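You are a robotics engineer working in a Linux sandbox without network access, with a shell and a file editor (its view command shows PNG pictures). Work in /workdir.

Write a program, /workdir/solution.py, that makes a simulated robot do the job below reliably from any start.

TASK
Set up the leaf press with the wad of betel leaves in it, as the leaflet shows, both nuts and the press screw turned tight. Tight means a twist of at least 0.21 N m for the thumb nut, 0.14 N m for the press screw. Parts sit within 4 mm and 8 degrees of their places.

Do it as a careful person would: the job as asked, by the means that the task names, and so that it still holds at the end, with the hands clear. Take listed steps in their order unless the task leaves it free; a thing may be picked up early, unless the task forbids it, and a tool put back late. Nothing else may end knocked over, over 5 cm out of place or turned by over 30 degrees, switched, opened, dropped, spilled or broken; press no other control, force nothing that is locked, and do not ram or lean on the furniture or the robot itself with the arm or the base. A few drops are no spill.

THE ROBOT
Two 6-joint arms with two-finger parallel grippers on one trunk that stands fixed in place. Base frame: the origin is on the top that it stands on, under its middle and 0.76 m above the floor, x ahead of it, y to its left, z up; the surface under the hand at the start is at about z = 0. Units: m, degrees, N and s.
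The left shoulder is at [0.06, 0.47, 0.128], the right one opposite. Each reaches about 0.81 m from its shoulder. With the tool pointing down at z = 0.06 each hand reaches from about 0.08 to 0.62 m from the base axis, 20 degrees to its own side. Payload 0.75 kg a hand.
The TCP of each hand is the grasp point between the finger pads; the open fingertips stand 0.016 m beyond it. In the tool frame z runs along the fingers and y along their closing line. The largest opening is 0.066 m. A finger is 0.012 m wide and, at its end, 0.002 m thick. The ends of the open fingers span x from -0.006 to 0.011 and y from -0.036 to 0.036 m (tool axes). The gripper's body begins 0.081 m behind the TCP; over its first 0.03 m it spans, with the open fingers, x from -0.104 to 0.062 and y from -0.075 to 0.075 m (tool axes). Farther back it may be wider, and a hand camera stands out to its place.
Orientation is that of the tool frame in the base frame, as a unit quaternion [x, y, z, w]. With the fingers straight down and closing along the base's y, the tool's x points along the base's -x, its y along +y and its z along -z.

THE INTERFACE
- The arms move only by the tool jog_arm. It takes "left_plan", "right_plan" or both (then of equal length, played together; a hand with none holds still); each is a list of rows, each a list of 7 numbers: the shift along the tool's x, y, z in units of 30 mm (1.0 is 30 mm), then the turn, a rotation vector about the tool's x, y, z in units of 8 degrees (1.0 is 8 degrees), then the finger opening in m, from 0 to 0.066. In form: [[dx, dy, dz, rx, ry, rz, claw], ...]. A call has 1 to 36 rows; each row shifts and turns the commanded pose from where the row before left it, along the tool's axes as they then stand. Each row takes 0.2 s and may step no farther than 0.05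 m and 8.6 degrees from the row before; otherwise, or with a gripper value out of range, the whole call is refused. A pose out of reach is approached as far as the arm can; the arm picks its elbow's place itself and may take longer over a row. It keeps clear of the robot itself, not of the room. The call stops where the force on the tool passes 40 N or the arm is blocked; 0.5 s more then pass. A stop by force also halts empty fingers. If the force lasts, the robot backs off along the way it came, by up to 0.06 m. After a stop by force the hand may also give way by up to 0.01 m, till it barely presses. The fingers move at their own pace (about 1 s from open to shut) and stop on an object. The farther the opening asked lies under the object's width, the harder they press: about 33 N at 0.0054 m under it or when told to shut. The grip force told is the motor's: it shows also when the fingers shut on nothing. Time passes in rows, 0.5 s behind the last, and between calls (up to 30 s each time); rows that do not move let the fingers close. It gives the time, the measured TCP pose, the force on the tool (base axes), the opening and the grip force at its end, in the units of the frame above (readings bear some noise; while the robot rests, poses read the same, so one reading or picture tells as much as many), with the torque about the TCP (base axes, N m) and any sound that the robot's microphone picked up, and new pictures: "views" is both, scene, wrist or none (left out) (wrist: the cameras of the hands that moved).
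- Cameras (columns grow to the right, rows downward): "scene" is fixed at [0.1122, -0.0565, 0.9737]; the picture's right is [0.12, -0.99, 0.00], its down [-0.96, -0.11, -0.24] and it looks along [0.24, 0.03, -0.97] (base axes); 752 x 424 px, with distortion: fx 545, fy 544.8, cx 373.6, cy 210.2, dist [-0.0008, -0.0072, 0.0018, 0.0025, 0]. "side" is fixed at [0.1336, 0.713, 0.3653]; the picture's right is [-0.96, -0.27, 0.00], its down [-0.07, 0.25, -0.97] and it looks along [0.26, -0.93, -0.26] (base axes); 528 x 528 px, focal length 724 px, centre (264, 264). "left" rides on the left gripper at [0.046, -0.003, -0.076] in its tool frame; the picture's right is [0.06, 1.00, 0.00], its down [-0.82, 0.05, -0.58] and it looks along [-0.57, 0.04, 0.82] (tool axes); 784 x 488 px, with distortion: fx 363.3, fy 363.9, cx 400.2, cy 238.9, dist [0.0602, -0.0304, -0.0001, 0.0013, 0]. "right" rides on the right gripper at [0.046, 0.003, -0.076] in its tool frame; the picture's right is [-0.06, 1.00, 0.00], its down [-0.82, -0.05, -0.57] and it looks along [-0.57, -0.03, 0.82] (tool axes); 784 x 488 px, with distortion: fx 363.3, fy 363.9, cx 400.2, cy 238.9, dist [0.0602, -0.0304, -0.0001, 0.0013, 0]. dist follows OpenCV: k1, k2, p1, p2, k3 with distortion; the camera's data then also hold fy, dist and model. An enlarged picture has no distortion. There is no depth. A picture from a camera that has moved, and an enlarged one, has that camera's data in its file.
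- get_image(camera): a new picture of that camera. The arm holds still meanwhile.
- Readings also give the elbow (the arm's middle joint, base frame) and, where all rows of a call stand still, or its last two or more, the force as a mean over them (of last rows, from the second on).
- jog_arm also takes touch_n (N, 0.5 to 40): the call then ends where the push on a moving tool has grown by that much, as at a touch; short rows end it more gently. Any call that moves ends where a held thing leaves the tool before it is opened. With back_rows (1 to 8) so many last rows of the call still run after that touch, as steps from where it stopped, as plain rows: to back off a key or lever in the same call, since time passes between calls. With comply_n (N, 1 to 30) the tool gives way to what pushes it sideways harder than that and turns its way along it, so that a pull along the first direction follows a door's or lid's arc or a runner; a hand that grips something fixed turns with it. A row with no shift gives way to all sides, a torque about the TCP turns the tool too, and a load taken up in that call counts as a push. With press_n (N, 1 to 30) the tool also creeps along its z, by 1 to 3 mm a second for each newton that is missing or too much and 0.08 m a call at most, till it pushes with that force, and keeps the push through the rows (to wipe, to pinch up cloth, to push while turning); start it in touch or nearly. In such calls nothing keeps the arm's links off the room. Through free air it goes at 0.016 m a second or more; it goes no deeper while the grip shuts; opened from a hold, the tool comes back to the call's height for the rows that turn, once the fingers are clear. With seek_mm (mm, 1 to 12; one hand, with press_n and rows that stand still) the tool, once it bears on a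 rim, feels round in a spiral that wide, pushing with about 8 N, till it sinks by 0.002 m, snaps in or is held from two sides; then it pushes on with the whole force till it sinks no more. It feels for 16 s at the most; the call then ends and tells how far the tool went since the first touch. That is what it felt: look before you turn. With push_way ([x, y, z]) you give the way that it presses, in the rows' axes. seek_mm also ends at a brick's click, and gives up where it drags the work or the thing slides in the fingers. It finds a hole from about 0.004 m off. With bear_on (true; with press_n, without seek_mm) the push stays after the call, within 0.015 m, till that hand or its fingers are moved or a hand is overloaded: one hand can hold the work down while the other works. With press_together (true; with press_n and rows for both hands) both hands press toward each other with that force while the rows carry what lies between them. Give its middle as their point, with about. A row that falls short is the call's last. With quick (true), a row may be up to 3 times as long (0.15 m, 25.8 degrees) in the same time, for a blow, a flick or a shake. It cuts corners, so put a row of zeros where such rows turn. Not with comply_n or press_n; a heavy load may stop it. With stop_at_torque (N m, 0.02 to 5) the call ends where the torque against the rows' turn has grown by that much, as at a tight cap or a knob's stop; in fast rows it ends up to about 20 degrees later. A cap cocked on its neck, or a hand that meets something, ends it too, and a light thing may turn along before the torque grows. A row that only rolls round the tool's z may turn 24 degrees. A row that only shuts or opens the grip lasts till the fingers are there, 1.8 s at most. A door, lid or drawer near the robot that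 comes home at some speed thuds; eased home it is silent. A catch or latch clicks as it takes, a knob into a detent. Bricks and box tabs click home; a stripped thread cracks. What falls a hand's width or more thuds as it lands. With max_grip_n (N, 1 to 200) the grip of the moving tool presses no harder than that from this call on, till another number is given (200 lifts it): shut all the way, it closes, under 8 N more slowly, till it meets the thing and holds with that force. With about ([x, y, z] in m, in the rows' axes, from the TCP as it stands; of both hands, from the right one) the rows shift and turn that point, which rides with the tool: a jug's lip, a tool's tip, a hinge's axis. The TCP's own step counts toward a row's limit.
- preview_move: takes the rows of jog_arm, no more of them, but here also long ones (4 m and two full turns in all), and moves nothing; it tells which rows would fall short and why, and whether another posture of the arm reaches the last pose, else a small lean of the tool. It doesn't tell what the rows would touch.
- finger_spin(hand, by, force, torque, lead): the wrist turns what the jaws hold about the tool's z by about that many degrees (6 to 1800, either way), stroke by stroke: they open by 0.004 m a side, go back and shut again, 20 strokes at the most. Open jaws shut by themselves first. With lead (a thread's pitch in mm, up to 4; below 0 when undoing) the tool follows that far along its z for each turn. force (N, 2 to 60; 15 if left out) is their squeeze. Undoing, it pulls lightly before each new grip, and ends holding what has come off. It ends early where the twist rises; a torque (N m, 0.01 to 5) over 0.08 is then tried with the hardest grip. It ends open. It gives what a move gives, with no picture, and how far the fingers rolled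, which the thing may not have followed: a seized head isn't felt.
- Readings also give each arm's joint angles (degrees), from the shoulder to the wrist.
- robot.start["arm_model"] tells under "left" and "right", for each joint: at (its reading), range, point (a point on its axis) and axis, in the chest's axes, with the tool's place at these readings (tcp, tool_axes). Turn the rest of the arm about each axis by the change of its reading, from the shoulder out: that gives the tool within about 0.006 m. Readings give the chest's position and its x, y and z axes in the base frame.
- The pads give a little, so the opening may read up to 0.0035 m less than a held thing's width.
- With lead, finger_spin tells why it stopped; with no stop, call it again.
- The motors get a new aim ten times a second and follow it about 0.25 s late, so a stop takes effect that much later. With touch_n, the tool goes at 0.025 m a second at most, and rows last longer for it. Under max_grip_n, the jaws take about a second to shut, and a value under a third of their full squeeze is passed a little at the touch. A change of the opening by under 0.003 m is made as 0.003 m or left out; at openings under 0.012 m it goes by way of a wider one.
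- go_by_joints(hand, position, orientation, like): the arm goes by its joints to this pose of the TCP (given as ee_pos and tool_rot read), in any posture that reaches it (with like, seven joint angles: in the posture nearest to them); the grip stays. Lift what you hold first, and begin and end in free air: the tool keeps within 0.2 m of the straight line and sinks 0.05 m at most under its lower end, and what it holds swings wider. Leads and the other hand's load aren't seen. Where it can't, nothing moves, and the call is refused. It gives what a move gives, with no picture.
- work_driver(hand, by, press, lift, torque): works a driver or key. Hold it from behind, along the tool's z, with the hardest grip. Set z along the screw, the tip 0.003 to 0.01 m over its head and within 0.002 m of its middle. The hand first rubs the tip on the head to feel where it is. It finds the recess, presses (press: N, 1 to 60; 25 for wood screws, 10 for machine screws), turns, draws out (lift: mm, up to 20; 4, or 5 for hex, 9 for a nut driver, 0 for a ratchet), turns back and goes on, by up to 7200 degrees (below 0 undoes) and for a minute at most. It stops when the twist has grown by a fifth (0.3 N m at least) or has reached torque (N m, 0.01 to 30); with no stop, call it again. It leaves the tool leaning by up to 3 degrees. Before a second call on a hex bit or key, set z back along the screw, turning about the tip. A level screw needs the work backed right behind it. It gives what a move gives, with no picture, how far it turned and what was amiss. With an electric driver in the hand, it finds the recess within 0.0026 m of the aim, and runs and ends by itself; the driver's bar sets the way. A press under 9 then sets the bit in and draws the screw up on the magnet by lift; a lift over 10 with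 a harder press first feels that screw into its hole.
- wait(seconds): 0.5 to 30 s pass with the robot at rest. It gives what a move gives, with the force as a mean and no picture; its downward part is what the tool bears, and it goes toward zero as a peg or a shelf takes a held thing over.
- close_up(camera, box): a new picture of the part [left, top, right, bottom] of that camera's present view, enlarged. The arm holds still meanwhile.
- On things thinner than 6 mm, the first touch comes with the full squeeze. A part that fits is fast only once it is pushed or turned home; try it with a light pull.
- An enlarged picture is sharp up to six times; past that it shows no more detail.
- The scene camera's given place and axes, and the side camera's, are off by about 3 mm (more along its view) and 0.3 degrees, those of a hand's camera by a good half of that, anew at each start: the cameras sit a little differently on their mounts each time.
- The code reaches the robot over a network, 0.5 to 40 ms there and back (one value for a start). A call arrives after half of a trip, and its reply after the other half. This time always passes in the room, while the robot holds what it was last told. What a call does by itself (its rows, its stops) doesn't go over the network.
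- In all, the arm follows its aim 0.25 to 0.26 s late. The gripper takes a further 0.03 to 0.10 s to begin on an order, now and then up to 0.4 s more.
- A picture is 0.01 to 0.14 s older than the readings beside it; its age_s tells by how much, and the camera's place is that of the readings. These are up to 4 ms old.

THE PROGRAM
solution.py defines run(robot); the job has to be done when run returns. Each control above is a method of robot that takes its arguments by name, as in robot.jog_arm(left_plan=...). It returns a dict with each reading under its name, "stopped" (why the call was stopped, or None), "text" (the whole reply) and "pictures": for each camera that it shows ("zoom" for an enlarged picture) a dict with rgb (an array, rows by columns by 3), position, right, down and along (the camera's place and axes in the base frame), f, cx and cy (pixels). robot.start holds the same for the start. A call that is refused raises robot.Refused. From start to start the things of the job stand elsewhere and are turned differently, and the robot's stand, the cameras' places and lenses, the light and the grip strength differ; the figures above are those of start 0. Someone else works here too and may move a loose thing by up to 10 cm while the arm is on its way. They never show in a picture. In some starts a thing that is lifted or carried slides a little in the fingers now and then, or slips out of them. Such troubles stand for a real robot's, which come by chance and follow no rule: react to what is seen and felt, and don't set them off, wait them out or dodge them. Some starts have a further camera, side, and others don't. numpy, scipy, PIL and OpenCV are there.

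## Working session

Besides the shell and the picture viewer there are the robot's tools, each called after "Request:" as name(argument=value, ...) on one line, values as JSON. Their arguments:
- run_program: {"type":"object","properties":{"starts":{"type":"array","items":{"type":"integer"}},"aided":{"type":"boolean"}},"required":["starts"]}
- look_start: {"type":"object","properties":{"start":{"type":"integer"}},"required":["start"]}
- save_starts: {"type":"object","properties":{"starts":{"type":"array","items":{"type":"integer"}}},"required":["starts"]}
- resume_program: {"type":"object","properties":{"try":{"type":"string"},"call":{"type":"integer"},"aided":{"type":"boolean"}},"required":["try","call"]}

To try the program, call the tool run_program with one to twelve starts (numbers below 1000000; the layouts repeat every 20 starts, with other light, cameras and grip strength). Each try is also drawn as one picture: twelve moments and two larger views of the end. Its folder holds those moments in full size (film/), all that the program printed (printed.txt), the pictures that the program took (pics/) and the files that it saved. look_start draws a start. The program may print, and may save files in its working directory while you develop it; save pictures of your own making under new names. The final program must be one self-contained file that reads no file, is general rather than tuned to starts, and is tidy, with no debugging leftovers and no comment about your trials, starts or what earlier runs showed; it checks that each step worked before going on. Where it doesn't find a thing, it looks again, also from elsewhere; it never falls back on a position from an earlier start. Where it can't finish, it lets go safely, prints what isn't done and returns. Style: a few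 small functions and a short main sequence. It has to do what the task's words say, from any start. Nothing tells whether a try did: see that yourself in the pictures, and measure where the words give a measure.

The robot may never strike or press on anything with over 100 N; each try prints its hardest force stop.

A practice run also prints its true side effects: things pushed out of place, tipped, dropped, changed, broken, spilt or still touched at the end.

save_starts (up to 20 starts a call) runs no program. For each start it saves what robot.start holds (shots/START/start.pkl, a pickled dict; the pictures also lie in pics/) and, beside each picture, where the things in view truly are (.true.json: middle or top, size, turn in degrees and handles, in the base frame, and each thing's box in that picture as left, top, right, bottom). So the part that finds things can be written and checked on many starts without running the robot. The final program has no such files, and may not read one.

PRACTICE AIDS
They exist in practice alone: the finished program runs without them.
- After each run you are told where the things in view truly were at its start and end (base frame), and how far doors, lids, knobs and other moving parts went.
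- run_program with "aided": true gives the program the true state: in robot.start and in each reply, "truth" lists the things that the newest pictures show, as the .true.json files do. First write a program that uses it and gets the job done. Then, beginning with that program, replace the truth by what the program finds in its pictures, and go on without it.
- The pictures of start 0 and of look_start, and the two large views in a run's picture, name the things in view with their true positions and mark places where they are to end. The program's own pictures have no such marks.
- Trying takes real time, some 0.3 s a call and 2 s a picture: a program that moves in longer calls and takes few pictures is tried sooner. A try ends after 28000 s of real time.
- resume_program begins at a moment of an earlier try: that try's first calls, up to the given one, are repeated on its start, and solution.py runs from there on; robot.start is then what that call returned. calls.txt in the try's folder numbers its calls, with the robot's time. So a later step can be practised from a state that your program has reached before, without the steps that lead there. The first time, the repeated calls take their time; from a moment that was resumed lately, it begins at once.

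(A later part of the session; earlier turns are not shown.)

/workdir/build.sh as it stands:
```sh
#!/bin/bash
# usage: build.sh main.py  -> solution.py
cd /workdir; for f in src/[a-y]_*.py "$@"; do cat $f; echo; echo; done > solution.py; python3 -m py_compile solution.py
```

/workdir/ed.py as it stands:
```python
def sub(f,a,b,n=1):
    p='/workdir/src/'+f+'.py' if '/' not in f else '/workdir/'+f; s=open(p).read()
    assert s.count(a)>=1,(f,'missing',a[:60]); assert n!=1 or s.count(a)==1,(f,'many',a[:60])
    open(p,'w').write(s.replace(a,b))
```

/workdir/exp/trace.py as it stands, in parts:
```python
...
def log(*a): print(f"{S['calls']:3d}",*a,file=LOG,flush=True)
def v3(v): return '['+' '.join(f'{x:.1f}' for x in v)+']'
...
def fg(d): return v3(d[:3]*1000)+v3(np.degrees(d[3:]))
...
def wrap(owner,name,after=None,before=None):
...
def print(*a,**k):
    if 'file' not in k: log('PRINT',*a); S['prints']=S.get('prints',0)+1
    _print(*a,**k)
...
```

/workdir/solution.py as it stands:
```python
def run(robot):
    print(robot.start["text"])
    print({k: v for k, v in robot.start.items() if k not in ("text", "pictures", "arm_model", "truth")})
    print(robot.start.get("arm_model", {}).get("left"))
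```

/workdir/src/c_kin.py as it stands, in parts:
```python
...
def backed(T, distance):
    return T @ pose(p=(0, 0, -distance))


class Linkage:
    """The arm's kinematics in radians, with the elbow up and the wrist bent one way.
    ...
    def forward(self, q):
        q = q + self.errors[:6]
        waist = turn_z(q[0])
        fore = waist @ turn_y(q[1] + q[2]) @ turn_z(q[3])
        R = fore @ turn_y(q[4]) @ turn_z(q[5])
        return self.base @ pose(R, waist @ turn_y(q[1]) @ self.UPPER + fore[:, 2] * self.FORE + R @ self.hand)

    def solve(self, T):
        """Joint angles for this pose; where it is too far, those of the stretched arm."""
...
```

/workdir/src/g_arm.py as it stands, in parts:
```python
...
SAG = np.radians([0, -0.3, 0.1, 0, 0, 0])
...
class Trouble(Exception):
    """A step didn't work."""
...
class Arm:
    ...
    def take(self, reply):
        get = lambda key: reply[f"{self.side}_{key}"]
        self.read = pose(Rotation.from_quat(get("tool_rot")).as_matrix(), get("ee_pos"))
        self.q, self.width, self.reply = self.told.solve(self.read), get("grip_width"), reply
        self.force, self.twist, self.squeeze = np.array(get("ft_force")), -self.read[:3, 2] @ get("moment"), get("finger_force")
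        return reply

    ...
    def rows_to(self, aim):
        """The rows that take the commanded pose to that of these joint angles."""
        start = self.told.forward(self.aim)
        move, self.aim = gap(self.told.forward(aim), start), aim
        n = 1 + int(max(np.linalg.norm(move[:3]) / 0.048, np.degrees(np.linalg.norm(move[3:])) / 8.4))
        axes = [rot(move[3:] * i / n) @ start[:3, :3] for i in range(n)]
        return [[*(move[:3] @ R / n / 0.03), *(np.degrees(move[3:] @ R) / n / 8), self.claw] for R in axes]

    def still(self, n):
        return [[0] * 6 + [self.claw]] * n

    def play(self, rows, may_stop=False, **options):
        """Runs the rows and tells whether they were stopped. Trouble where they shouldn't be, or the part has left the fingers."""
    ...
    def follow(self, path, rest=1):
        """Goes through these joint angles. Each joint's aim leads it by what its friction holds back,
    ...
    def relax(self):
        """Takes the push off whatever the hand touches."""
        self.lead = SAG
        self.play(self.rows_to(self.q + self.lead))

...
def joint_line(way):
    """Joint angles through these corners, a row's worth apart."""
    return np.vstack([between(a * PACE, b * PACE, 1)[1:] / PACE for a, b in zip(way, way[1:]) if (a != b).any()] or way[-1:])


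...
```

```bash
cd /workdir && sed -n 70,120p exp/trace.py; cat > exp/stretch.py <<'EOF'
S['cap']=165
def _pl(r,m,c,arm,rows,**k):
    ja=arm.reply[arm.side+'_joint angles']
    if ja[3]<25: log('      PLAY',c,len(rows),'sum',v3(np.sum(rows,axis=0)[:3]*30),'ja',ja,'q',v3(np.degrees(arm.q)),'aim',v3(np.degrees(arm.aim)),'lead',v3(np.degrees(arm.lead)),'aim-read',fg(gap(arm.told.forward(arm.aim),arm.read)),'F',v3(arm.force))
wrap(Arm,'play',_pl)
def _fo(arm,path,rest=1):
    if np.degrees(path[-1][2])<36: log('      FOLLOW to',v3(np.degrees(path[-1])),'min',v3(np.degrees(np.min(path,axis=0))),'from',v3(np.degrees(arm.q)),'aim',v3(np.degrees(arm.aim)),'aim-read',fg(gap(arm.told.forward(arm.aim),arm.read)))
wrap(Arm,'follow',None,_fo)
EOF
./build.sh exp/trace.py exp/stretch.py
```

```text
def wadstate():
    t={NAMES.get(t['name']):t for t in S['truth']}
    return v3(1000*(np.array(t['wad']['centre'])-t['basket']['centre']))+f" t{t['wad'].get('tilt',0):.0f}" if 'wad' in t and 'basket' in t else ''
wrap(G,'stroke',lambda r,m,c,B,w,a,b,past=0:log(' STROKE',m,'asked',v3((b-a)*1000),'F',v3(B.busy.force)),lambda *a,**k:wadstate())
wrap(G,'settles',lambda r,m,c,B,w:log(' SETTLES',r,'seen',v3(1000*(w.middle-w.seat.T[:3,3])),'true',wadstate()))
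wrap(G,'sits',lambda r,m,c,B,p:log(' sits',p.kind,r))
class Pick(pickle.Pickler):
    def persistent_id(s,o):
        if isinstance(o,Proxy): return 'robot'
        if isinstance(o,type) and G.get(o.__name__) is o and o.__name__!='Rotation': return 'class:'+o.__name__
        if isinstance(o,Shape): return 'shape:'+[k for k,v in SHAPES.items() if v is o][0]
        if isinstance(o,Cloth) and not getattr(s,'all',0): return 'cloth'
        if isinstance(o,View): o.slopes=o.greens=None
def thaw(path,robot,cloth=None):
    class Un(pickle.Unpickler):
        def persistent_load(s,i): return robot if i=='robot' else cloth if i=='cloth' else G[i[6:]] if i.startswith('class') else SHAPES[i[6:]]
    return Un(open(path,'rb')).load()
def checkpoint(B):
    if not os.path.exists('cloth.pkl'):
        p=Pick(open('cloth.pkl','wb')); p.all=1; p.dump((B.cloth,B.scene))
    C=copy.copy(B); C.scene=C.first=None
    for a in B.arms: a.reply=None
    for t in B.parts:
        if t.seated: t.views=[]
    Pick(open(f"ck{S['calls']}.pkl",'wb')).dump(C)
def mount_before(B,p):
    S['part']=p; checkpoint(B); log('=== MOUNT',p.kind,f"t {S.get('clock',0):.0f}",f"cpu {time.process_time()-S['t0']:.0f}s")
wrap(G,'mount',None,mount_before)
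wrap(G,'tighten',None,lambda B,p:(checkpoint(B),log('=== TIGHTEN',p.kind)))
_print=print
def print(*a,**k):
    if 'file' not in k: log('PRINT',*a); S['prints']=S.get('prints',0)+1
    _print(*a,**k)
RESUME=None
_run=run; _init=Bench.__init__; _begin=Bench.begin; _steps=steps
def run(robot):
    robot=Proxy(robot)
    def init(B,r):
        S['bench']=B
        if not RESUME: return _init(B,r)
        cloth,scene=thaw(f'/workdir/runs/{RESUME[0]}/cloth.pkl',r)
        B.__dict__.update(thaw(f'/workdir/runs/{RESUME[0]}/ck{RESUME[1]}.pkl',r,cloth).__dict__); B.scene=scene; B.first=scene[0]; S['calls']=RESUME[1]
        Bench.begin=lambda B:None
        B.__dict__.setdefault('outermost',0)
        G['steps']=lambda B:[p for p in _steps(B) if not p.seated]
    Bench.__init__=init
    try: _run(robot)
    except SystemError: log('DEV CAP'); _print('dev cap')
    except Exception:
        log(traceback.format_exc()); raise
    finally: pickle.dump(KEEP,open('keep.pkl','wb')); log('END',f"cpu {time.process_time()-S['t0']:.0f}s mem",__import__('resource').getrusage(0).ru_maxrss//1024)
```

Request:
run_program(starts=[213], aided=true)

```text
start 213: the program ran to its end; ended at 238 s after 166 calls; force stops 0; side effects: none; picture: runs/062_start213/film.png
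truly, at the start (base frame, m): leaf press frame middle [0.277, -0.048, 0.072], turned -97.0 degrees; juice beaker middle [0.131, 0.13, 0.031], turned -77.0 degrees; strainer basket middle [0.25, 0.151, 0.033], turned -5.0 degrees; betel leaf wad middle [0.348, 0.178, 0.017], turned 11.0 degrees; piston middle [0.435, 0.084, 0.027], turned -151.0 degrees; crossbar middle [0.204, -0.263, 0.025], turned -2.0 degrees; thumb nut middle [0.182, -0.175, 0.011], turned 161.0 degrees; thumb nut middle [0.393, -0.264, 0.015], turned -130.0 degrees; press screw middle [0.312, -0.201, 0.029], turned 88.0 degrees; strainer board middle [0.305, 0.15, 0.004], turned -90.0 degrees; crossbar board middle [0.274, -0.237, 0.017], turned -92.0 degrees; steel cup of fennel seeds middle [0.33, -0.35, 0.02], turned -90.0 degrees; steel cup of rock sugar middle [0.42, -0.355, 0.02], turned -90.0 degrees; leaflet middle [0.597, -0.082, 0.133], turned -90.0 degrees; fresh betel leaf middle [0.347, 0.316, 0.005], its own corners [[0.309, 0.355, 0.005], [0.295, 0.306, 0.006], [0.352, 0.29, 0.005], [0.366, 0.337, 0.004]], 100% lying open; fresh betel leaf middle [0.271, 0.355, 0.005], its own corners [[0.247, 0.298, 0.004], [0.305, 0.304, 0.005], [0.275, 0.42, 0.004], [0.271, 0.42, 0.004]], 100% lying open
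truly, at the end (base frame, m): leaf press frame middle [0.277, -0.048, 0.072], turned -97.0 degrees; juice beaker middle [0.277, -0.049, 0.042], turned -43.0 degrees; strainer basket middle [0.278, -0.048, 0.063], turned 1.0 degrees; betel leaf wad middle [0.279, -0.047, 0.051], turned 13.0 degrees; piston middle [0.405, 0.012, 0.022], turned -130.0 degrees; crossbar middle [0.204, -0.263, 0.025], turned -2.0 degrees; thumb nut middle [0.182, -0.175, 0.011], turned 161.0 degrees; thumb nut middle [0.393, -0.264, 0.015], turned -130.0 degrees; press screw middle [0.312, -0.201, 0.029], turned 88.0 degrees; strainer board middle [0.305, 0.15, 0.004], turned -90.0 degrees; leaflet middle [0.597, -0.082, 0.133], turned -90.0 degrees; glass bowl middle [0.631, 0.206, 0.027], turned 0.0 degrees; fresh betel leaf middle [0.347, 0.316, 0.005], its own corners [[0.309, 0.355, 0.005], [0.295, 0.306, 0.006], [0.352, 0.29, 0.005], [0.366, 0.337, 0.004]], 100% lying open; steel tumbler middle [0.565, 0.315, 0.049], turned -90.0 degrees; steel cup of cardamom pods middle [0.365, -0.435, 0.02], turned -90.0 degrees; steel cup of fennel seeds middle [0.33, -0.35, 0.02], turned -90.0 degrees
Trying again: the piston isn't where it was.
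dev cap
```

```bash
cd /workdir && awk '$1>=112 && $1<=150' runs/062_start213/log.txt | cut -c1-250 | grep -v " fit " | head -50; cat src/h_plan.py
```

```text
112       FOLLOW to [-64.4 49.1 32.4 -4.3 101.5 -133.1] min [-64.4 49.1 32.4 -4.3 101.5 -133.1] from [-64.5 48.9 32.3 -4.3 101.5 -133.2] aim [-64.1 46.9 34.2 -4.9 100.8 -133.0] aim-read [0.6 2.9 10.0][-1.1 0.1 0.2]
113   ease left 0.0 [1.3 -0.9 -0.0][-0.3 -0.3 -0.1] 4.2/1.0/2 1.4/0.8/4 0.0/1.6/-2
114   look l check_hand learnt [0.1 0.0 0.1][-0.0 0.1 0.0] | wad [277, -49, 110] y15 t0
114    sight [0.0 -0.1 0.1][-0.0 -0.0 0.1] 
114       FOLLOW to [-64.4 48.7 34.2 -4.3 100.1 -133.2] min [-64.4 48.7 34.2 -4.3 100.1 -133.2] from [-64.4 49.2 32.1 -4.4 102.1 -133.2] aim [-64.0 48.3 34.2 -4.9 100.8 -133.0] aim-read [1.7 2.0 -1.5][-0.3 0.4 0.3]
115       FOLLOW to [-64.4 48.6 34.8 -4.2 99.6 -133.2] min [-64.4 48.6 34.8 -4.2 99.6 -133.2] from [-64.3 49.2 33.5 -4.2 100.3 -133.2] aim [-64.0 46.6 36.3 -4.4 98.9 -133.0] aim-read [0.9 3.4 10.7][-1.2 -0.3 0.2]
116       FOLLOW to [-64.4 48.4 35.4 -4.2 99.1 -133.1] min [-64.4 48.4 35.4 -4.2 99.1 -133.1] from [-64.4 47.8 36.1 -4.1 98.7 -133.1] aim [-64.5 46.0 37.6 -4.4 98.1 -133.0] aim-read [-3.3 0.9 9.7][-0.9 -0.1 -0.2]
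117       FOLLOW to [-64.4 48.5 34.9 -4.2 99.5 -133.2] min [-64.4 48.5 34.9 -4.2 99.5 -133.2] from [-64.4 48.1 34.8 -4.2 99.6 -133.2] aim [-64.6 47.8 35.7 -4.4 99.1 -133.0] aim-read [-3.2 -0.7 -1.4][-0.1 0.3 -0.4]
118       FOLLOW to [-64.4 48.6 34.8 -4.2 99.5 -133.2] min [-64.4 48.6 34.8 -4.2 99.5 -133.2] from [-64.4 49.0 33.7 -4.2 99.9 -133.4] aim [-64.6 48.1 35.7 -4.4 98.5 -133.0] aim-read [-2.9 -0.6 -2.0][-0.4 0.1 -0.5]
119       FOLLOW to [-64.4 48.9 33.4 -4.2 100.7 -133.2] min [-64.4 48.9 33.4 -4.2 100.7 -133.2] from [-64.5 48.8 35.5 -4.1 99.1 -133.4] aim [-64.6 46.5 37.9 -4.4 98.1 -133.0] aim-read [-4.0 1.6 9.6][-1.0 -0.0 -0.5]
120       FOLLOW to [-64.4 48.6 34.7 -4.3 99.8 -133.2] min [-64.4 48.6 34.7 -4.3 99.8 -133.2] from [-64.4 48.6 33.8 -4.5 100.9 -133.4] aim [-64.2 47.8 34.7 -4.9 100.2 -133.0] aim-read [1.3 0.6 3.0][-0.7 0.1 -0.1]
121       FOLLOW to [-64.4 48.6 34.8 -4.2 99.6 -133.2] min [-64.4 48.6 34.8 -4.2 99.6 -133.2] from [-64.5 48.6 33.9 -4.2 100.1 -133.3] aim [-64.2 46.6 36.8 -4.4 98.5 -133.0] aim-read [0.8 3.2 5.2][-0.8 -0.1 0.1]
122       FOLLOW to [-64.4 48.8 33.6 -4.2 100.6 -133.2] min [-64.4 48.8 33.6 -4.2 100.6 -133.2] from [-64.4 48.5 36.0 -4.1 98.7 -133.3] aim [-64.2 46.6 37.6 -4.4 98.0 -133.0] aim-read [0.8 2.7 10.2][-1.0 -0.2 0.1]
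123       FOLLOW to [-64.4 48.6 34.4 -4.3 99.9 -133.1] min [-64.4 48.6 34.4 -4.3 99.9 -133.1] from [-64.4 48.6 33.3 -4.5 101.1 -133.1] aim [-64.2 48.1 34.1 -4.7 100.4 -133.0] aim-read [1.3 0.8 0.4][-0.4 0.2 0.2]
124   ease left -0.3 [0.1 0.3 0.3][-0.0 -0.1 -0.1] 2.2/1.5/3 1.7/1.1/2 5.4/1.1/-3 2.7/2.2/-4 -4.9/0.6/3 5.7/2.3/-4 5.5/1.0/3 -4.1/0.5/2 9.0/1.1/-3 -0.3/0.3/2
126   ease left -1.3 [0.1 -0.8 1.3][-0.3 -0.1 -0.1] 4.2/1.8/2 -1.3/0.8/2
126   ease left 0.4 [0.1 -0.8 -0.4][-0.3 -0.1 -0.1] 
128   fingers put 36 -> 36.7 0.1 [0.3 -0.0 -0.1][0.1 -0.1 0.0]
129   fingers put 43 -> 43.0 0.1 [0.5 -0.4 0.1][-0.2 -0.1 -0.0]
129       FOLLOW to [-64.5 53.0 20.6 -4.0 109.5 -133.2] min [-64.5 49.1 20.6 -4.0 100.8 -133.3] from [-64.4 48.6 35.8 -4.0 98.7 -133.3] aim [-64.4 48.1 37.1 -4.2 97.9 -133.2] aim-read [-1.0 0.8 -1.4][-0.1 0.2 0.0]
130       PLAY follow 5 sum [0.9 1.5 -32.2] ja [64.4, 55.1, 0.0, 17.0, 4.0, 111.2, 133.4] q [-64.5 55.5 16.3 -3.9 111.6 -133.4] aim [-64.4 53.0 21.4 -4.2 109.0 -133.2] lead [0.0 0.3 -0.5 0.0 0.2 0.0] aim-read [-1.2 1.0 -1.3][-0.2 0.4 -0.1] F [-4.1 8.
131   look l seat_views learnt [0.1 -0.2 0.2][0.0 -0.0 -0.1] | wad [278, -44, 51] y13 t0
131       FOLLOW to [-62.9 44.9 35.2 -15.4 89.7 -138.7] min [-64.1 44.9 21.0 -15.4 89.7 -138.7] from [-64.5 55.5 16.3 -3.9 111.6 -133.4] aim [-64.4 53.0 21.4 -4.2 109.0 -133.2] aim-read [-1.2 1.0 -1.3][-0.2 0.4 -0.1]
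132   travel l look_at [279.4 -81.0 159.6] tilt 17 miss [0.6 1.1 5.1][-0.8 -0.1 -0.2]
133   fingers look_at 66 -> 65.8 0.0 [0.5 0.6 0.7][-0.0 -0.2 0.0]
134   look l look_at learnt [0.1 0.1 -0.1][0.0 0.1 0.0] | wad [278, -44, 51] y13 t0
135   travel l stroke [277.6 -2.5 121.3] tilt 0 miss [-1.6 0.1 -0.5][-0.2 0.3 -0.3]
136   look l stroke learnt [0.2 -0.0 -0.1][0.0 -0.1 -0.0] | wad [278, -44, 51] y13 t0
PADS, TIPS = 0.003, 0.0169  # the middle of the pads along the tool's x, and the finger ends along its z
SIGHT = np.array([-0.47, 0, 0.88])  # from the hand's camera to the pads
TURNING = (45, -45, 60, -60, 75, -75, 90, -90, 105, -105, 120, -120, 135, -135)
# kind: the squeeze, and its grips: the width there, the fingers' opening round that, the height on the part's axis,
# how far the finger ends go past that, and the leans of the tool from the axis
GRIPS = {
    "beaker": (15, [(0.058, 0.066, 0.046, 0.005, (0, 15, -15)), (0.058, 0.066, 0.026, 0.006, TURNING)]),
    "basket": (15, [(0.0486, 0.06, 0.043, 0.006, (0, 15, -15)), (0.0486, 0.06, 0.018, 0.006, TURNING[6:]), (0.0486, 0.06, 0.041, 0.005, TURNING[:6])]),
    "wad": (3, [(0.033, 0.048, 0.011, 0.0035, (0, 15, -15)), (0.033, 0.048, 0.009, 0.004, TURNING[:8])]),
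    "piston": (10, [(0.016, 0.032, 0.039, 0.007, (0, 15, -15, 30, -30)), (0.016, 0.032, 0.027, 0.005, TURNING)]),
    "crossbar": (30, [(0.03, 0.042, 0.0055, 0.0025, (0, 15, -15, 25, -25))]),
    "nut": (19, [(0.027, 0.04, 0.009, 0.005, (0, 6, -6, 20, -20, 35, -35)), (0.027, 0.04, 0.009, 0.004, TURNING),
                 (0.016, 0.032, 0.002, 0.003, (135, -135, 150, -150))]),
    "screw": (22, [(0.04, 0.057, 0.054, 0.01, (0, 6, -6, 20, -20)), (0.04, 0.057, 0.054, 0.008, TURNING),
                   (0.012, 0.028, 0.01, 0.007, TURNING[6:] + (150, -150))]),
}
# kind: how far it goes down its thread, the thread's pitch, and the twist that is asked for
THREADS = {"nut": (0.0065, 0.00125, 0.21), "screw": (0.01, 0.00175, 0.14)}


class Thing:
    """T: its pose, None while it is held or not found. views: the hand's pictures that last showed it.
    origin: where it was last picked up. not_at: spots where it was looked for in vain. askew: it may lie tilted without showing it.
    strokes: how often a fingertip has drawn it toward the middle of its seat."""

    def __init__(self, kind):
        self.kind, self.shape = kind, SHAPES[kind]
        self.T = self.in_hand = self.seat = self.origin = None
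        self.views, self.not_at, self.seated, self.askew, self.strokes = [], [], False, False, 0

    @property
    def points(self):
        return apply(self.T, self.shape.points)

    @property
    def middle(self):
        return apply(self.T, self.shape.middle)

    def at_seat(self, T):
        """Whether the part at T stands upright in its seat or on its thread, or the wad lies anyhow in the basket."""
        if self.seat.host.T is None:
            return False
        off = apply(T, self.shape.middle) - apply(self.seat.T, self.shape.middle)
        if self.kind == "wad":
            return np.linalg.norm(off) < 0.016
        return np.linalg.norm(off[:2]) < 0.006 and T[2, 2] > 0.95 and -0.025 < off[2] < 0.012

    def spins(self, T, grasp, sway):
        """Turns about its own axis that leave the part at T as it is. Where it lies, they keep the fingers level, within sway steps."""
        if self.kind == "crossbar":
            return np.array([0, np.pi])
        steps = np.arange(24) if abs(T[2, 2]) > 0.5 else np.add.outer((0, 12), np.arange(-sway, sway + 1)).ravel()
        return np.arctan2(T[2, 1], T[2, 0]) + np.arctan2(grasp.T[0, 1], grasp.T[1, 1]) + SPINS[steps]


class Place:
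    """A pose for a part, on a host or on the table. rim: how high over it the part may meet an edge.
    floor: how high over it the finger ends have to stay. snug: it leaves the part next to no play. tipped: the part falls flat from it."""

    def __init__(self, local, host=None, rim=0.0, floor=-1.0, snug=False, tipped=False):
        self.local, self.host, self.rim, self.floor, self.snug, self.tipped, self.misses = local, host, rim, floor, snug, tipped, 0

    @property
    def T(self):
        return self.host.T @ self.local if self.host else self.local

    def fall(self, grasp):
        """From how high a part in this grasp has to be let go."""
        return max(0, self.floor - apply(grasp.T, grasp.hand)[:, 2].min())


class Grasp:
    """The tool's pose T in a part's frame, the hand's points as it opens there, and what speaks against this grasp and against seating with it.
    The camera should look at a thread aslant from above, and the wad falls straightest from upright fingers."""

    def __init__(self, kind, T, width, opening, cost=0):
        self.T, self.width, self.opening, self.cost, self.hand = T, width, opening, cost, hand_points(opening)
        self.lean, steep = np.degrees(np.arccos(np.clip(-T[2, 2], -1, 1))), -T[2, :3] @ SIGHT
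        self.seating = max(0, 25 * (steep - 0.87), 12 * (0.4 - steep)) if kind in THREADS else float(kind == "wad" and self.lean > 5)
        if abs(T[2, 1]) > 0.14 or self.lean > (100 if kind in THREADS else 35):
            self.seating = np.inf


def grasps(kind):
    """The tool leans about its closing line and, to take a bar that lies askew by its edges or its faces, rolls.
    Low parts may be taken less deep, and the bar off its middle."""
    ways = [(0, 0, lean, *grip) for *grip, leans in GRIPS[kind][1] for lean in leans]
    if kind == "crossbar":
        ways += [(0, roll, 0, 0.03, 0.042, 0.0055, 0.0045) for roll in (12, -12, 20, -20)]
        ways = [(x, *way[1:]) for way in ways for x in (0, 0.02, -0.02)]
        ways += [(x, roll, 0, 0.011, 0.022, 0.0055, -0.005) for roll in (82, -82, 90, -90) for x in (0.023, -0.023)]
    return [Grasp(kind, pose(rot([np.radians(roll), 0, 0]) @ turn_y(np.radians(lean)) @ DOWN, (x, 0, height)) @ pose(p=(-PADS, 0, depth - less - TIPS)),
                  width, opening, 40 * abs(x) + 400 * less + 0.3 * (0 < abs(lean) < 10) + 0.03 * min(abs(roll), 90 - abs(roll)))
            for x, roll, lean, width, opening, height, depth in ways for less in (0, 0.0025)[:1 + (kind in ("crossbar", "nut"))]]


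def held_grasp(arm):
    return Grasp(arm.held.kind, inv(arm.held.in_hand), arm.width, arm.width + 0.012)


def effort(arm, room, hand, tool, lift):
    """How hard it is to work at this tool pose, and to leave it backward or upward; infinite where it can't be done."""
    cost = arm.strain(tool)
    if cost == np.inf or arm.strain(backed(tool, 0.015)) == np.inf:
        return np.inf
    P = apply(tool, hand)
    margin = min(room.clearance(P), room.clearance(P - 0.02 * tool[:3, 2]))
    return max(cost, arm.strain(lifted(tool, lift))) + (np.inf, 2.5, 0.8, 0.2, 0)[margin] + 25 * room.trespass(P)


def best_spin(arm, grasp, room, thing, place=None, lift=0.03):
    """The effort of taking the part with this grasp, or of leaving it at the place, and the part's easiest turn for that."""
    extra = grasp.seating if place is thing.seat else 0
    if extra == np.inf:
        return extra, 0
    T, lift = (lifted(place.T, place.fall(grasp)), max(0, place.rim - place.fall(grasp)) + 0.012) if place else (thing.T, lift)
    tools = [(spun(T, angle) @ grasp.T, angle) for angle in thing.spins(T, grasp, 0 if place else 2)]
    return min((extra + effort(arm, room, grasp.hand, tool, lift) + 0.05 * abs(arm.true.solve(tool) - arm.q).max(), angle) for tool, angle in tools)


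def fingertip(arms, room, spots, past):
    """The arm, and the tool's pose about a spot, that suit best to bring one end of the open fingers down on each of these spots,
    or that far past them with its inner face."""
    hand = hand_points(OPEN)
    ways = [(arm, pose(turn_z(yaw) @ turn_y(lean) @ DOWN) @ pose(p=(-PADS, side * (OPEN / 2 + 0.001 + past), -TIPS)))
            for arm in arms for yaw in SPINS for lean in (0, 0.14, -0.14) for side in (1, -1)]
    costs = [max(effort(arm, room, hand, pose(p=spot) @ tool, 0.05) for spot in spots) for arm, tool in ways]
    if min(costs) == np.inf:
        raise Trouble("no finger gets into the basket")
    return ways[np.argmin(costs)]


def stands(room, kind):
    """Free level places to set a part down on, upright and lying, or the bar flat and tipped, the roomiest first."""
    tall = cv2.distanceTransform((room.wider[..., 0] < 0.01).astype(np.uint8), cv2.DIST_L2, 3) * room.STEP
    spots = np.array([(x, y, 0) for x in np.arange(0.1, room.far - 0.03, 0.015) for y in np.arange(room.sides[0] + 0.04, room.sides[1] - 0.04, 0.015)])
    spots = spots[np.argsort(0.15 * abs(spots[:, 1]) - np.minimum(tall[room.cells(spots)], 0.09))]
    bar = kind == "crossbar"
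    stances = [(0, yaw) for yaw in (SPINS[:12:3] if bar else SPINS[:int(kind != "screw")])]
    stances += [(angle, yaw) for yaw in SPINS[::3] for angle in ((30, 50) if bar else LOOKS[kind][3][:1])]
    places = []
    for angle, yaw in stances:
        T, taken = resting(kind, angle, yaw, np.zeros(3)), []
        P = apply(T, SHAPES[kind].points[::3])
        for spot in spots:
            if len(taken) < (3 if angle or bar else 8) and all(np.linalg.norm(spot - other) > 0.08 for other in taken):
                low, high = room.ground(P * 1.15 + spot)
                if high < min(0.009, low + 0.001) and room.clearance(P + spot + UP * 0.012) == 4:
                    taken.append(spot)
                    places.append(Place(pose(T[:3, :3], T[:3, 3] + spot + UP * high), tipped=bar and angle > 0))
    return places


def route(arms, room, thing):
    """The first move of the easiest way for the part to its seat, straight or with new grasps at stops on the table:
    the arm, its grasp, and the place to bring the part to."""
    efforts = lambda holds, places: np.array([[best_spin(*hold, room, thing, place)[0] for hold in holds] for place in places])
    holds = [(arm, grasp) for grasp in grasps(thing.kind) for arm in arms]
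    first = [(arm, held_grasp(arm)) for arm in arms if arm.held] or holds
    costs = np.array([grasp.cost for _, grasp in holds])
    taking = efforts(holds, [None])[0] + costs if first is holds else 0
    places = [thing.seat]
    total = taking + efforts(first, places)
    if total.min() > 2.5 or thing.askew:
        places += stands(room, thing.kind)
        table = efforts(holds, places)
        hops = (table[:, None] + table[None] + costs).min(axis=2) + 2
        onward = np.where([place.tipped for place in places], 8, np.r_[0, hops[1:, 0]])
        for _ in range(2):
            onward = np.minimum(onward, (hops + onward).min(axis=1))
        total = taking + (table if first is holds else efforts(first, places)) + onward[:, None]
        total[0] += 50 * thing.askew
    if total.min() == np.inf:
        raise Trouble(f"no way to bring the {thing.kind} to its place")
    place, hold = np.unravel_index(total.argmin(), total.shape)
    return *first[hold], places[place]


def viewpoint(arm, room, point, distance, unlike=()):
    """A clear tool pose from which the hand's camera sees the point, from another side than the views in unlike."""
    options, cloud = [], arm.cloud() if arm.held else hand_points(OPEN)
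    for yaw in SPINS:
        for far, lean in ((1, 0), (1, -0.3), (1, 0.3), (1.15, 0.15), (1.3, 0), (1.3, 0.35), (1.7, 0), (1.7, 0.35), (1.7, -0.35)):
            R = turn_z(yaw) @ turn_y(-lean) @ DOWN
            way = R @ arm.eye[:3, 2]
            T = pose(R, point - way * distance * far - R @ arm.eye[:3, 3])
            same = max([way @ unit(point - view.eye) for view in unlike], default=0)
            cost = arm.strain(T) + 2 * far + 0.2 * abs(arm.true.solve(T) - arm.q).max() + 15 * max(0, same - 0.85)
            options.append((cost, len(options), T))
    for cost, _, T in sorted(options):
        P = apply(T, cloud)
        if cost < np.inf and P[:, 2].min() > 0.068 and room.clearance(P, 0.025) == 4 and room.in_sight(apply(T, arm.eye[:3, 3]), point):
            return T
    return None
```

```bash
cd /workdir && cp -r src /workdir/src_057 && cat > /tmp/e1.py <<'EOF'
from ed import sub
sub('c_kin', '[[-170, -100, 14, -165', '[[-170, -100, 24, -165')
sub('c_kin', '''    def solve(self, T):
        """Joint angles for this pose; where it is too far, those of the stretched arm."""''', '''    def solve(self, T, least_bend=0):
        """Joint angles for this pose; where it is too far, those of the arm stretched toward it."""''')
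sub('c_kin', 'bend = np.arccos(min(1, max(-1,', 'bend = np.arccos(min(np.cos(least_bend), max(-1,')
sub('c_kin', '''    def spare(self, q):''', '''    def within(self, q):
        """These angles within the limits. An elbow that is too straight is bent so that the hand only draws in a little."""
        return np.clip(self.solve(self.forward(q), self.LIMITS[0, 2] - self.KINK), *self.LIMITS)

    def spare(self, q):''')
sub('g_arm', 'for q in np.clip(path, *Linkage.LIMITS):', 'for q in map(self.told.within, path):')
sub('g_arm', '(20, 10, 35, 20, 12, 25)', '(20, 10, 18, 20, 12, 25)')
sub('g_arm', '''        self.q, self.width, self.reply = self.told.solve(self.read), get("grip_width"), reply''',
 '''        self.q, self.angles, self.width, self.reply = self.told.solve(self.read), get("joint angles"), get("grip_width"), reply''')
sub('g_arm', '''    def fingers(self, opening, force=None):''', '''    def unlock(self):
        """Brings back an elbow that has gone past the straight, which rows can't do."""
        if np.radians(self.angles[3]) < Linkage.KINK:
            aim = self.told.within(self.q)
            T, like = self.told.forward(aim), [*self.angles[:3], np.degrees(aim[2]), *self.angles[4:]]
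            try:
                self.take(self.robot.go_by_joints(hand=self.side, position=T[:3, 3].tolist(), like=[float(a) for a in like],
                                                  orientation=Rotation.from_matrix(T[:3, :3]).as_quat().tolist()))
            except self.robot.Refused as refusal:
                raise Trouble(refusal)
            self.aim, self.lead = aim, np.zeros(6)

    def fingers(self, opening, force=None):''')
sub('j_job', '''    if arm:
        arm.relax()
        if not arm.held:''', '''    if arm:
        arm.unlock()
        arm.relax()
        if not arm.held:''')
EOF
./py /tmp/e1.py && cat > exp/unlock.py <<'EOF'
def run(robot):
    np.set_printoptions(suppress=True,precision=1)
    arm = Arm(robot, "left")
    show = lambda s: print(s, arm.angles, arm.read[:3,3]*1000, arm.reply["clock"], arm.reply["stopped"])
    show("start")
    arm.unlock(); show("unlocked"); print([l for l in arm.reply["text"].splitlines() if not l.startswith(("left_","right_","chest"))])
    arm.relax(); show("relaxed")
    arm.go(backed(arm.tool, 0.05)); show("backed")
    q = arm.q
    arm.lead = arm.aim - arm.q
    up = q + np.radians(15) * np.array([0, -1, 0.3, 0, 0.7, 0])
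    arm.follow(joint_line([q, up, arm.true.solve(arm.parking)]), 2); show("parked")
EOF
./build.sh exp/unlock.py; grep -n "LIMITS" src/*
```

```text
src/c_kin.py:26:    LIMITS = np.radians([[-170, -100, 24, -165, 12, -168], [170, 68, 170, 165, 123, 168]])
src/c_kin.py:52:        return np.clip(self.solve(self.forward(q), self.LIMITS[0, 2] - self.KINK), *self.LIMITS)
src/c_kin.py:56:        return np.minimum(q - self.LIMITS[0], self.LIMITS[1] - q)
src/g_arm.py:219:        raised = lambda q, a: np.clip(q + np.radians(a) * np.array([0, -1, 0.3, 0, 0.7 * np.cos(q[3]), 0]), *Linkage.LIMITS)
```

Request:
resume_program(try="057_start213", call=144)

```text
start 213: the program crashed; ended at 231 s after 4 calls; force stops 0; side effects: none; picture: runs/063_start213/film.png
truly, at the start (base frame, m): leaf press frame middle [0.277, -0.048, 0.072], turned -97.0 degrees; juice beaker middle [0.131, 0.13, 0.031], turned -77.0 degrees; strainer basket middle [0.25, 0.151, 0.033], turned -5.0 degrees; betel leaf wad middle [0.348, 0.178, 0.017], turned 11.0 degrees; piston middle [0.435, 0.084, 0.027], turned -151.0 degrees; crossbar middle [0.204, -0.263, 0.025], turned -2.0 degrees; thumb nut middle [0.182, -0.175, 0.011], turned 161.0 degrees; thumb nut middle [0.393, -0.264, 0.015], turned -130.0 degrees; press screw middle [0.312, -0.201, 0.029], turned 88.0 degrees; strainer board middle [0.305, 0.15, 0.004], turned -90.0 degrees; crossbar board middle [0.274, -0.237, 0.017], turned -92.0 degrees; steel cup of fennel seeds middle [0.33, -0.35, 0.02], turned -90.0 degrees; steel cup of rock sugar middle [0.42, -0.355, 0.02], turned -90.0 degrees; leaflet middle [0.597, -0.082, 0.133], turned -90.0 degrees; fresh betel leaf middle [0.347, 0.316, 0.005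], its own corners [[0.309, 0.355, 0.005], [0.295, 0.306, 0.006], [0.352, 0.29, 0.005], [0.366, 0.337, 0.004]], 100% lying open; fresh betel leaf middle [0.271, 0.355, 0.005], its own corners [[0.247, 0.298, 0.004], [0.305, 0.304, 0.005], [0.275, 0.42, 0.004], [0.271, 0.42, 0.004]], 100% lying open
truly, at the end (base frame, m): leaf press frame middle [0.277, -0.048, 0.072], turned -97.0 degrees; juice beaker middle [0.277, -0.049, 0.042], turned -51.0 degrees; strainer basket middle [0.277, -0.05, 0.063], turned 8.0 degrees; betel leaf wad middle [0.28, -0.048, 0.051], turned 8.0 degrees; piston middle [0.435, 0.084, 0.027], turned -151.0 degrees; crossbar middle [0.204, -0.263, 0.025], turned -2.0 degrees; thumb nut middle [0.182, -0.175, 0.011], turned 161.0 degrees; thumb nut middle [0.393, -0.264, 0.015], turned -130.0 degrees; press screw middle [0.312, -0.201, 0.029], turned 88.0 degrees; strainer board middle [0.305, 0.15, 0.004], turned -90.0 degrees; crossbar board middle [0.274, -0.237, 0.017], turned -92.0 degrees; steel cup of cardamom pods middle [0.365, -0.435, 0.02], turned -90.0 degrees; steel cup of fennel seeds middle [0.33, -0.35, 0.02], turned -90.0 degrees; side plate middle [0.26, -0.635, 0.01], turned -90.0 degrees; steel cup of rock sugar middle [0.42, -0.355, 0.02], turned -90.0 degrees; leaflet middle [0.597, -0.082, 0.133], turned -90.0 degrees
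start [65.3, 63.4, 0.0, 2.4, 5.5, 122.2, 115.9] [270.9 -27.8 135.2] 226.7 None
unlocked [65.3, 64.6, 0.0, 2.6, 5.5, 123.0, 115.7] [269.7 -25.2 123.4] 228.1 None
['clock: 228.1']
relaxed [65.3, 65.6, 0.0, 2.6, 5.6, 123.5, 115.9] [268.8 -23.4 114.7] 228.8 None
backed [65.3, 65.6, 0.0, 2.6, 5.5, 123.5, 115.5] [269.1 -23.2 114.3] 229.9 None
Traceback (most recent call last):
  File "solution.py", line 1870, in run
    arm.follow(joint_line([q, up, arm.true.solve(arm.parking)]), 2); show("parked")
    ~~~~~~~~~~^^^^^^^^^^^^^^^^^^^^^^^^^^^^^^^^^^^^^^^^^^^^^^^^^^^^^
  File "solution.py", line 940, in follow
    self.play(rows + self.still(rest))
    ~~~~~~~~~^^^^^^^^^^^^^^^^^^^^^^^^^
  File "solution.py", line 928, in play
    raise Trouble(stopped or f"the {self.side} arm falls short")
<run_path>.Trouble: the left arm falls short
```

```bash
cd /workdir && cat > /tmp/e2.py <<'EOF'
from ed import sub
import re
s=open('src/g_arm.py').read()
old=s[s.index('    def unlock(self):'):s.index('    def fingers(self, opening')]
sub('g_arm', old, '''    def unlock(self):
        """Brings back an elbow that has gone past the straight, which rows can't do. The stretched arm sags the most."""
        aim = self.told.within(self.q + 5 * SAG)
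        T, like = self.told.forward(aim), np.array(self.angles)
        like[[1, 3, 5]] = np.degrees(aim[[1, 2, 4]])
        try:
            self.take(self.robot.go_by_joints(hand=self.side, position=T[:3, 3].tolist(), like=like.tolist(),
                                              orientation=Rotation.from_matrix(T[:3, :3]).as_quat().tolist()))
        except self.robot.Refused as refusal:
            raise Trouble(refusal)
        self.aim, self.lead = aim, SAG

''')
sub('j_job', '''        arm.unlock()
        arm.relax()
''', '''        if np.radians(arm.angles[3]) < Linkage.KINK:
            arm.unlock()
        else:
            arm.relax()
''')
EOF
./py /tmp/e2.py && sed -i '/arm.relax/d' exp/unlock.py && ./build.sh exp/unlock.py
```

```text
(no output)
```

Request:
resume_program(try="057_start213", call=144)

```text
start 213: the program ran to its end; ended at 236 s after 3 calls; force stops 0; side effects: none; picture: runs/064_start213/film.png
truly, at the start (base frame, m): leaf press frame middle [0.277, -0.048, 0.072], turned -97.0 degrees; juice beaker middle [0.131, 0.13, 0.031], turned -77.0 degrees; strainer basket middle [0.25, 0.151, 0.033], turned -5.0 degrees; betel leaf wad middle [0.348, 0.178, 0.017], turned 11.0 degrees; piston middle [0.435, 0.084, 0.027], turned -151.0 degrees; crossbar middle [0.204, -0.263, 0.025], turned -2.0 degrees; thumb nut middle [0.182, -0.175, 0.011], turned 161.0 degrees; thumb nut middle [0.393, -0.264, 0.015], turned -130.0 degrees; press screw middle [0.312, -0.201, 0.029], turned 88.0 degrees; strainer board middle [0.305, 0.15, 0.004], turned -90.0 degrees; crossbar board middle [0.274, -0.237, 0.017], turned -92.0 degrees; steel cup of fennel seeds middle [0.33, -0.35, 0.02], turned -90.0 degrees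; steel cup of rock sugar middle [0.42, -0.355, 0.02], turned -90.0 degrees; leaflet middle [0.597, -0.082, 0.133], turned -90.0 degrees; fresh betel leaf middle [0.347, 0.316, 0.005], its own corners [[0.309, 0.355, 0.005], [0.295, 0.306, 0.006], [0.352, 0.29, 0.005], [0.366, 0.337, 0.004]], 100% lying open; fresh betel leaf middle [0.271, 0.355, 0.005], its own corners [[0.247, 0.298, 0.004], [0.305, 0.304, 0.005], [0.275, 0.42, 0.004], [0.271, 0.42, 0.004]], 100% lying open
truly, at the end (base frame, m): leaf press frame middle [0.277, -0.048, 0.072], turned -97.0 degrees; juice beaker middle [0.277, -0.049, 0.042], turned -51.0 degrees; strainer basket middle [0.277, -0.05, 0.063], turned 8.0 degrees; betel leaf wad middle [0.28, -0.048, 0.051], turned 8.0 degrees; piston middle [0.435, 0.084, 0.027], turned -151.0 degrees; crossbar middle [0.204, -0.263, 0.025], turned -2.0 degrees; thumb nut middle [0.182, -0.175, 0.011], turned 161.0 degrees; thumb nut middle [0.393, -0.264, 0.015], turned -130.0 degrees; press screw middle [0.312, -0.201, 0.029], turned 88.0 degrees; steel cup of cardamom pods middle [0.365, -0.435, 0.02], turned -90.0 degrees; napkin middle [0.26, 0.585, 0.002], its own corners [[0.183, 0.653, 0.001], [0.182, 0.647, 0.002], [0.187, 0.648, 0.003], [0.189, 0.65, 0.004]], 27% lying open; steel cup of fennel seeds middle [0.33, -0.35, 0.02], turned -90.0 degrees; fresh betel leaf middle [0.349, 0.394, 0.005], its own corners [[0.291, 0.411, 0.004], [0.306, 0.352, 0.006], [0.362, 0.362, 0.005], [0.345, 0.429, 0.004]], 100% lying open; steel thali middle [0.32, 0.36, 0.012], turned -90.0 degrees; fresh betel leaf middle [0.271, 0.355, 0.005], its own corners [[0.247, 0.298, 0.004], [0.305, 0.304, 0.005], [0.275, 0.42, 0.004], [0.271, 0.42, 0.004]],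 100% lying open; side plate middle [0.26, -0.635, 0.01], turned -90.0 degrees
start [65.3, 63.4, 0.0, 2.4, 5.5, 122.2, 115.9] [270.9 -27.8 135.2] 226.7 None
unlocked [65.3, 63.4, 0.0, 2.6, 5.5, 123.3, 115.7] [269.5 -24.3 134.6] 228.1 None
['clock: 228.1']
backed [65.3, 63.4, 0.0, 2.6, 5.5, 123.7, 115.7] [268.8 -22.9 134.6] 229.0 None
parked [0.0, -31.7, 0.0, 111.6, 0.0, 100.4, -0.2] [247.4 470.2 267.2] 235.8 None
```

```bash
cd /workdir && cat > /tmp/e3.py <<'EOF'
from ed import sub
sub('g_arm', '''"""Brings back an elbow that has gone past the straight, which rows can't do. The stretched arm sags the most."""
        aim = self.told.within(self.q + 5 * SAG)''', '''"""Brings back an elbow that has gone past the straight, which rows can't do. The hand rises and draws in."""
        aim = self.told.within(self.q) + np.radians([0, -14, 18, 0, -4, 0])''')
EOF
./py /tmp/e3.py && ./build.sh exp/unlock.py
```

```text
(no output)
```

Request:
resume_program(try="057_start213", call=144)

```text
start 213: the program ran to its end; ended at 236 s after 3 calls; force stops 0; side effects: none; picture: runs/065_start213/film.png
truly, at the start (base frame, m): leaf press frame middle [0.277, -0.048, 0.072], turned -97.0 degrees; juice beaker middle [0.131, 0.13, 0.031], turned -77.0 degrees; strainer basket middle [0.25, 0.151, 0.033], turned -5.0 degrees; betel leaf wad middle [0.348, 0.178, 0.017], turned 11.0 degrees; piston middle [0.435, 0.084, 0.027], turned -151.0 degrees; crossbar middle [0.204, -0.263, 0.025], turned -2.0 degrees; thumb nut middle [0.182, -0.175, 0.011], turned 161.0 degrees; thumb nut middle [0.393, -0.264, 0.015], turned -130.0 degrees; press screw middle [0.312, -0.201, 0.029], turned 88.0 degrees; strainer board middle [0.305, 0.15, 0.004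], turned -90.0 degrees; crossbar board middle [0.274, -0.237, 0.017], turned -92.0 degrees; steel cup of fennel seeds middle [0.33, -0.35, 0.02], turned -90.0 degrees; steel cup of rock sugar middle [0.42, -0.355, 0.02], turned -90.0 degrees; leaflet middle [0.597, -0.082, 0.133], turned -90.0 degrees; fresh betel leaf middle [0.347, 0.316, 0.005], its own corners [[0.309, 0.355, 0.005], [0.295, 0.306, 0.006], [0.352, 0.29, 0.005], [0.366, 0.337, 0.004]], 100% lying open; fresh betel leaf middle [0.271, 0.355, 0.005], its own corners [[0.247, 0.298, 0.004], [0.305, 0.304, 0.005], [0.275, 0.42, 0.004], [0.271, 0.42, 0.004]], 100% lying open
truly, at the end (base frame, m): leaf press frame middle [0.277, -0.048, 0.072], turned -97.0 degrees; juice beaker middle [0.277, -0.049, 0.042], turned -51.0 degrees; strainer basket middle [0.277, -0.05, 0.063], turned 8.0 degrees; betel leaf wad middle [0.28, -0.048, 0.051], turned 8.0 degrees; piston middle [0.435, 0.084, 0.027], turned -151.0 degrees; crossbar middle [0.204, -0.263, 0.025], turned -2.0 degrees; thumb nut middle [0.182, -0.175, 0.011], turned 161.0 degrees; thumb nut middle [0.393, -0.264, 0.015], turned -130.0 degrees; press screw middle [0.312, -0.201, 0.029], turned 88.0 degrees; steel cup of cardamom pods middle [0.365, -0.435, 0.02], turned -90.0 degrees; napkin middle [0.26, 0.585, 0.002], its own corners [[0.183, 0.653, 0.001], [0.182, 0.647, 0.002], [0.187, 0.648, 0.003], [0.189, 0.65, 0.004]], 27% lying open; steel cup of fennel seeds middle [0.33, -0.35, 0.02], turned -90.0 degrees; fresh betel leaf middle [0.349, 0.394, 0.005], its own corners [[0.291, 0.411, 0.004], [0.306, 0.352, 0.006], [0.362, 0.362, 0.005], [0.345, 0.429, 0.004]], 100% lying open; steel thali middle [0.32, 0.36, 0.012], turned -90.0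 degrees; fresh betel leaf middle [0.271, 0.355, 0.005], its own corners [[0.247, 0.298, 0.004], [0.305, 0.304, 0.005], [0.275, 0.42, 0.004], [0.271, 0.42, 0.004]], 100% lying open; side plate middle [0.26, -0.635, 0.01], turned -90.0 degrees
start [65.3, 63.4, 0.0, 2.4, 5.5, 122.2, 115.9] [270.9 -27.8 135.2] 226.7 None
unlocked [65.3, 62.1, 0.0, 2.5, 5.9, 126.7, 116.8] [264.1 -13.6 149.3] 227.8 None
['clock: 227.8']
backed [65.3, 62.1, 0.0, 2.5, 6.0, 126.7, 116.8] [264.  -13.6 149.6] 228.7 None
parked [0.3, -31.8, 0.0, 111.7, 0.0, 100.2, 0.1] [247.1 469.  267.2] 235.7 None
```

```bash
cd /workdir && cat > exp/unlock.py <<'EOF'
def run(robot):
    np.set_printoptions(suppress=True,precision=1)
    arm = Arm(robot, "left")
    show = lambda s: print(s, np.array(arm.angles)[[1,3,5]], arm.read[:3,3]*1000)
    FOLD = np.array([0,-.5,1,0,-.5,0]); RISE = np.radians([0,-1,0,0,0,0])
    def do(label, *aims, rest=0):
        try: arm.play([r for a in aims for r in arm.rows_to(a)] + arm.still(rest))
        except Trouble as t: label += " TROUBLE " + str(t)[:30]
        show(label)
    for i in range(5):
        straight = arm.q + (Linkage.KINK - arm.q[2]) * FOLD
        do("straight", straight + 4 * RISE, rest=2)
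        do(" down", straight + 2 * RISE, straight + 1 * RISE + 0.1 * FOLD, straight + 1 * RISE + 0.3 * FOLD)
        s = arm.aim + (Linkage.KINK - arm.aim[2]) * FOLD
        do("  reflip", s, s, s, s + 2 * RISE, s + 3 * RISE + .1 * FOLD, s + 3 * RISE + .2 * FOLD)
EOF
./build.sh exp/unlock.py
```

```text
(no output)
```

Request:
resume_program(try="057_start213", call=144)

```text
start 213: the program ran to its end; ended at 247 s after 15 calls; force stops 0; side effects: none; picture: runs/066_start213/film.png
truly, at the start (base frame, m): leaf press frame middle [0.277, -0.048, 0.072], turned -97.0 degrees; juice beaker middle [0.131, 0.13, 0.031], turned -77.0 degrees; strainer basket middle [0.25, 0.151, 0.033], turned -5.0 degrees; betel leaf wad middle [0.348, 0.178, 0.017], turned 11.0 degrees; piston middle [0.435, 0.084, 0.027], turned -151.0 degrees; crossbar middle [0.204, -0.263, 0.025], turned -2.0 degrees; thumb nut middle [0.182, -0.175, 0.011], turned 161.0 degrees; thumb nut middle [0.393, -0.264, 0.015], turned -130.0 degrees; press screw middle [0.312, -0.201, 0.029], turned 88.0 degrees; strainer board middle [0.305, 0.15, 0.004], turned -90.0 degrees; crossbar board middle [0.274, -0.237, 0.017], turned -92.0 degrees; steel cup of fennel seeds middle [0.33, -0.35, 0.02], turned -90.0 degrees; steel cup of rock sugar middle [0.42, -0.355, 0.02], turned -90.0 degrees; leaflet middle [0.597, -0.082, 0.133], turned -90.0 degrees; fresh betel leaf middle [0.347, 0.316, 0.005], its own corners [[0.309, 0.355, 0.005], [0.295, 0.306, 0.006], [0.352, 0.29, 0.005], [0.366, 0.337, 0.004]], 100% lying open; fresh betel leaf middle [0.271, 0.355, 0.005], its own corners [[0.247, 0.298, 0.004], [0.305, 0.304, 0.005], [0.275, 0.42, 0.004], [0.271,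 0.42, 0.004]], 100% lying open
truly, at the end (base frame, m): leaf press frame middle [0.277, -0.048, 0.072], turned -97.0 degrees; juice beaker middle [0.277, -0.049, 0.042], turned -51.0 degrees; strainer basket middle [0.277, -0.05, 0.063], turned 8.0 degrees; betel leaf wad middle [0.28, -0.048, 0.051], turned 8.0 degrees; piston middle [0.435, 0.084, 0.027], turned -151.0 degrees; crossbar middle [0.204, -0.263, 0.025], turned -2.0 degrees; thumb nut middle [0.182, -0.175, 0.011], turned 161.0 degrees; thumb nut middle [0.393, -0.264, 0.015], turned -130.0 degrees; press screw middle [0.312, -0.201, 0.029], turned 88.0 degrees; strainer board middle [0.305, 0.15, 0.004], turned -90.0 degrees; steel cup of cardamom pods middle [0.365, -0.435, 0.02], turned -90.0 degrees; steel cup of fennel seeds middle [0.33, -0.35, 0.02], turned -90.0 degrees; crossbar board middle [0.274, -0.237, 0.017], turned -92.0 degrees; side plate middle [0.26, -0.635, 0.01], turned -90.0 degrees; steel cup of rock sugar middle [0.42, -0.355, 0.02], turned -90.0 degrees; lid middle [0.55, -0.48, 0.093], turned -102.0 degrees
straight [ 62.    2.3 124.9] [267.1 -19.2 149.6]
 down [ 62.    2.3 124.9] [267.  -19.2 149.9]
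  reflip [ 61.9   2.3 124.9] [267.  -19.  150.4]
straight [ 60.1   2.2 126.7] [264.8 -12.1 168.9]
 down [ 60.    2.2 126.7] [264.7 -12.1 169.2]
  reflip [ 60.    2.2 126.7] [264.7 -12.1 169.4]
straight [ 58.2   2.1 126.8] [264.4 -10.6 185.7]
 down [ 58.2   2.1 126.8] [264.3 -10.6 185.9]
  reflip [ 58.2   2.1 126.8] [264.1 -10.6 186.5]
straight [ 56.4   2.  126.8] [263.5  -8.9 202.5]
 down [ 56.4   2.  126.8] [263.4  -8.9 202.8]
  reflip [ 56.4   2.  126.8] [263.4  -8.6 203.1]
straight [ 54.4   1.9 126.9] [261.7  -6.  221.9]
 down [ 54.3   1.9 126.9] [261.6  -6.  222.2]
  reflip [ 54.3   1.9 126.9] [261.4  -6.  222.4]
```

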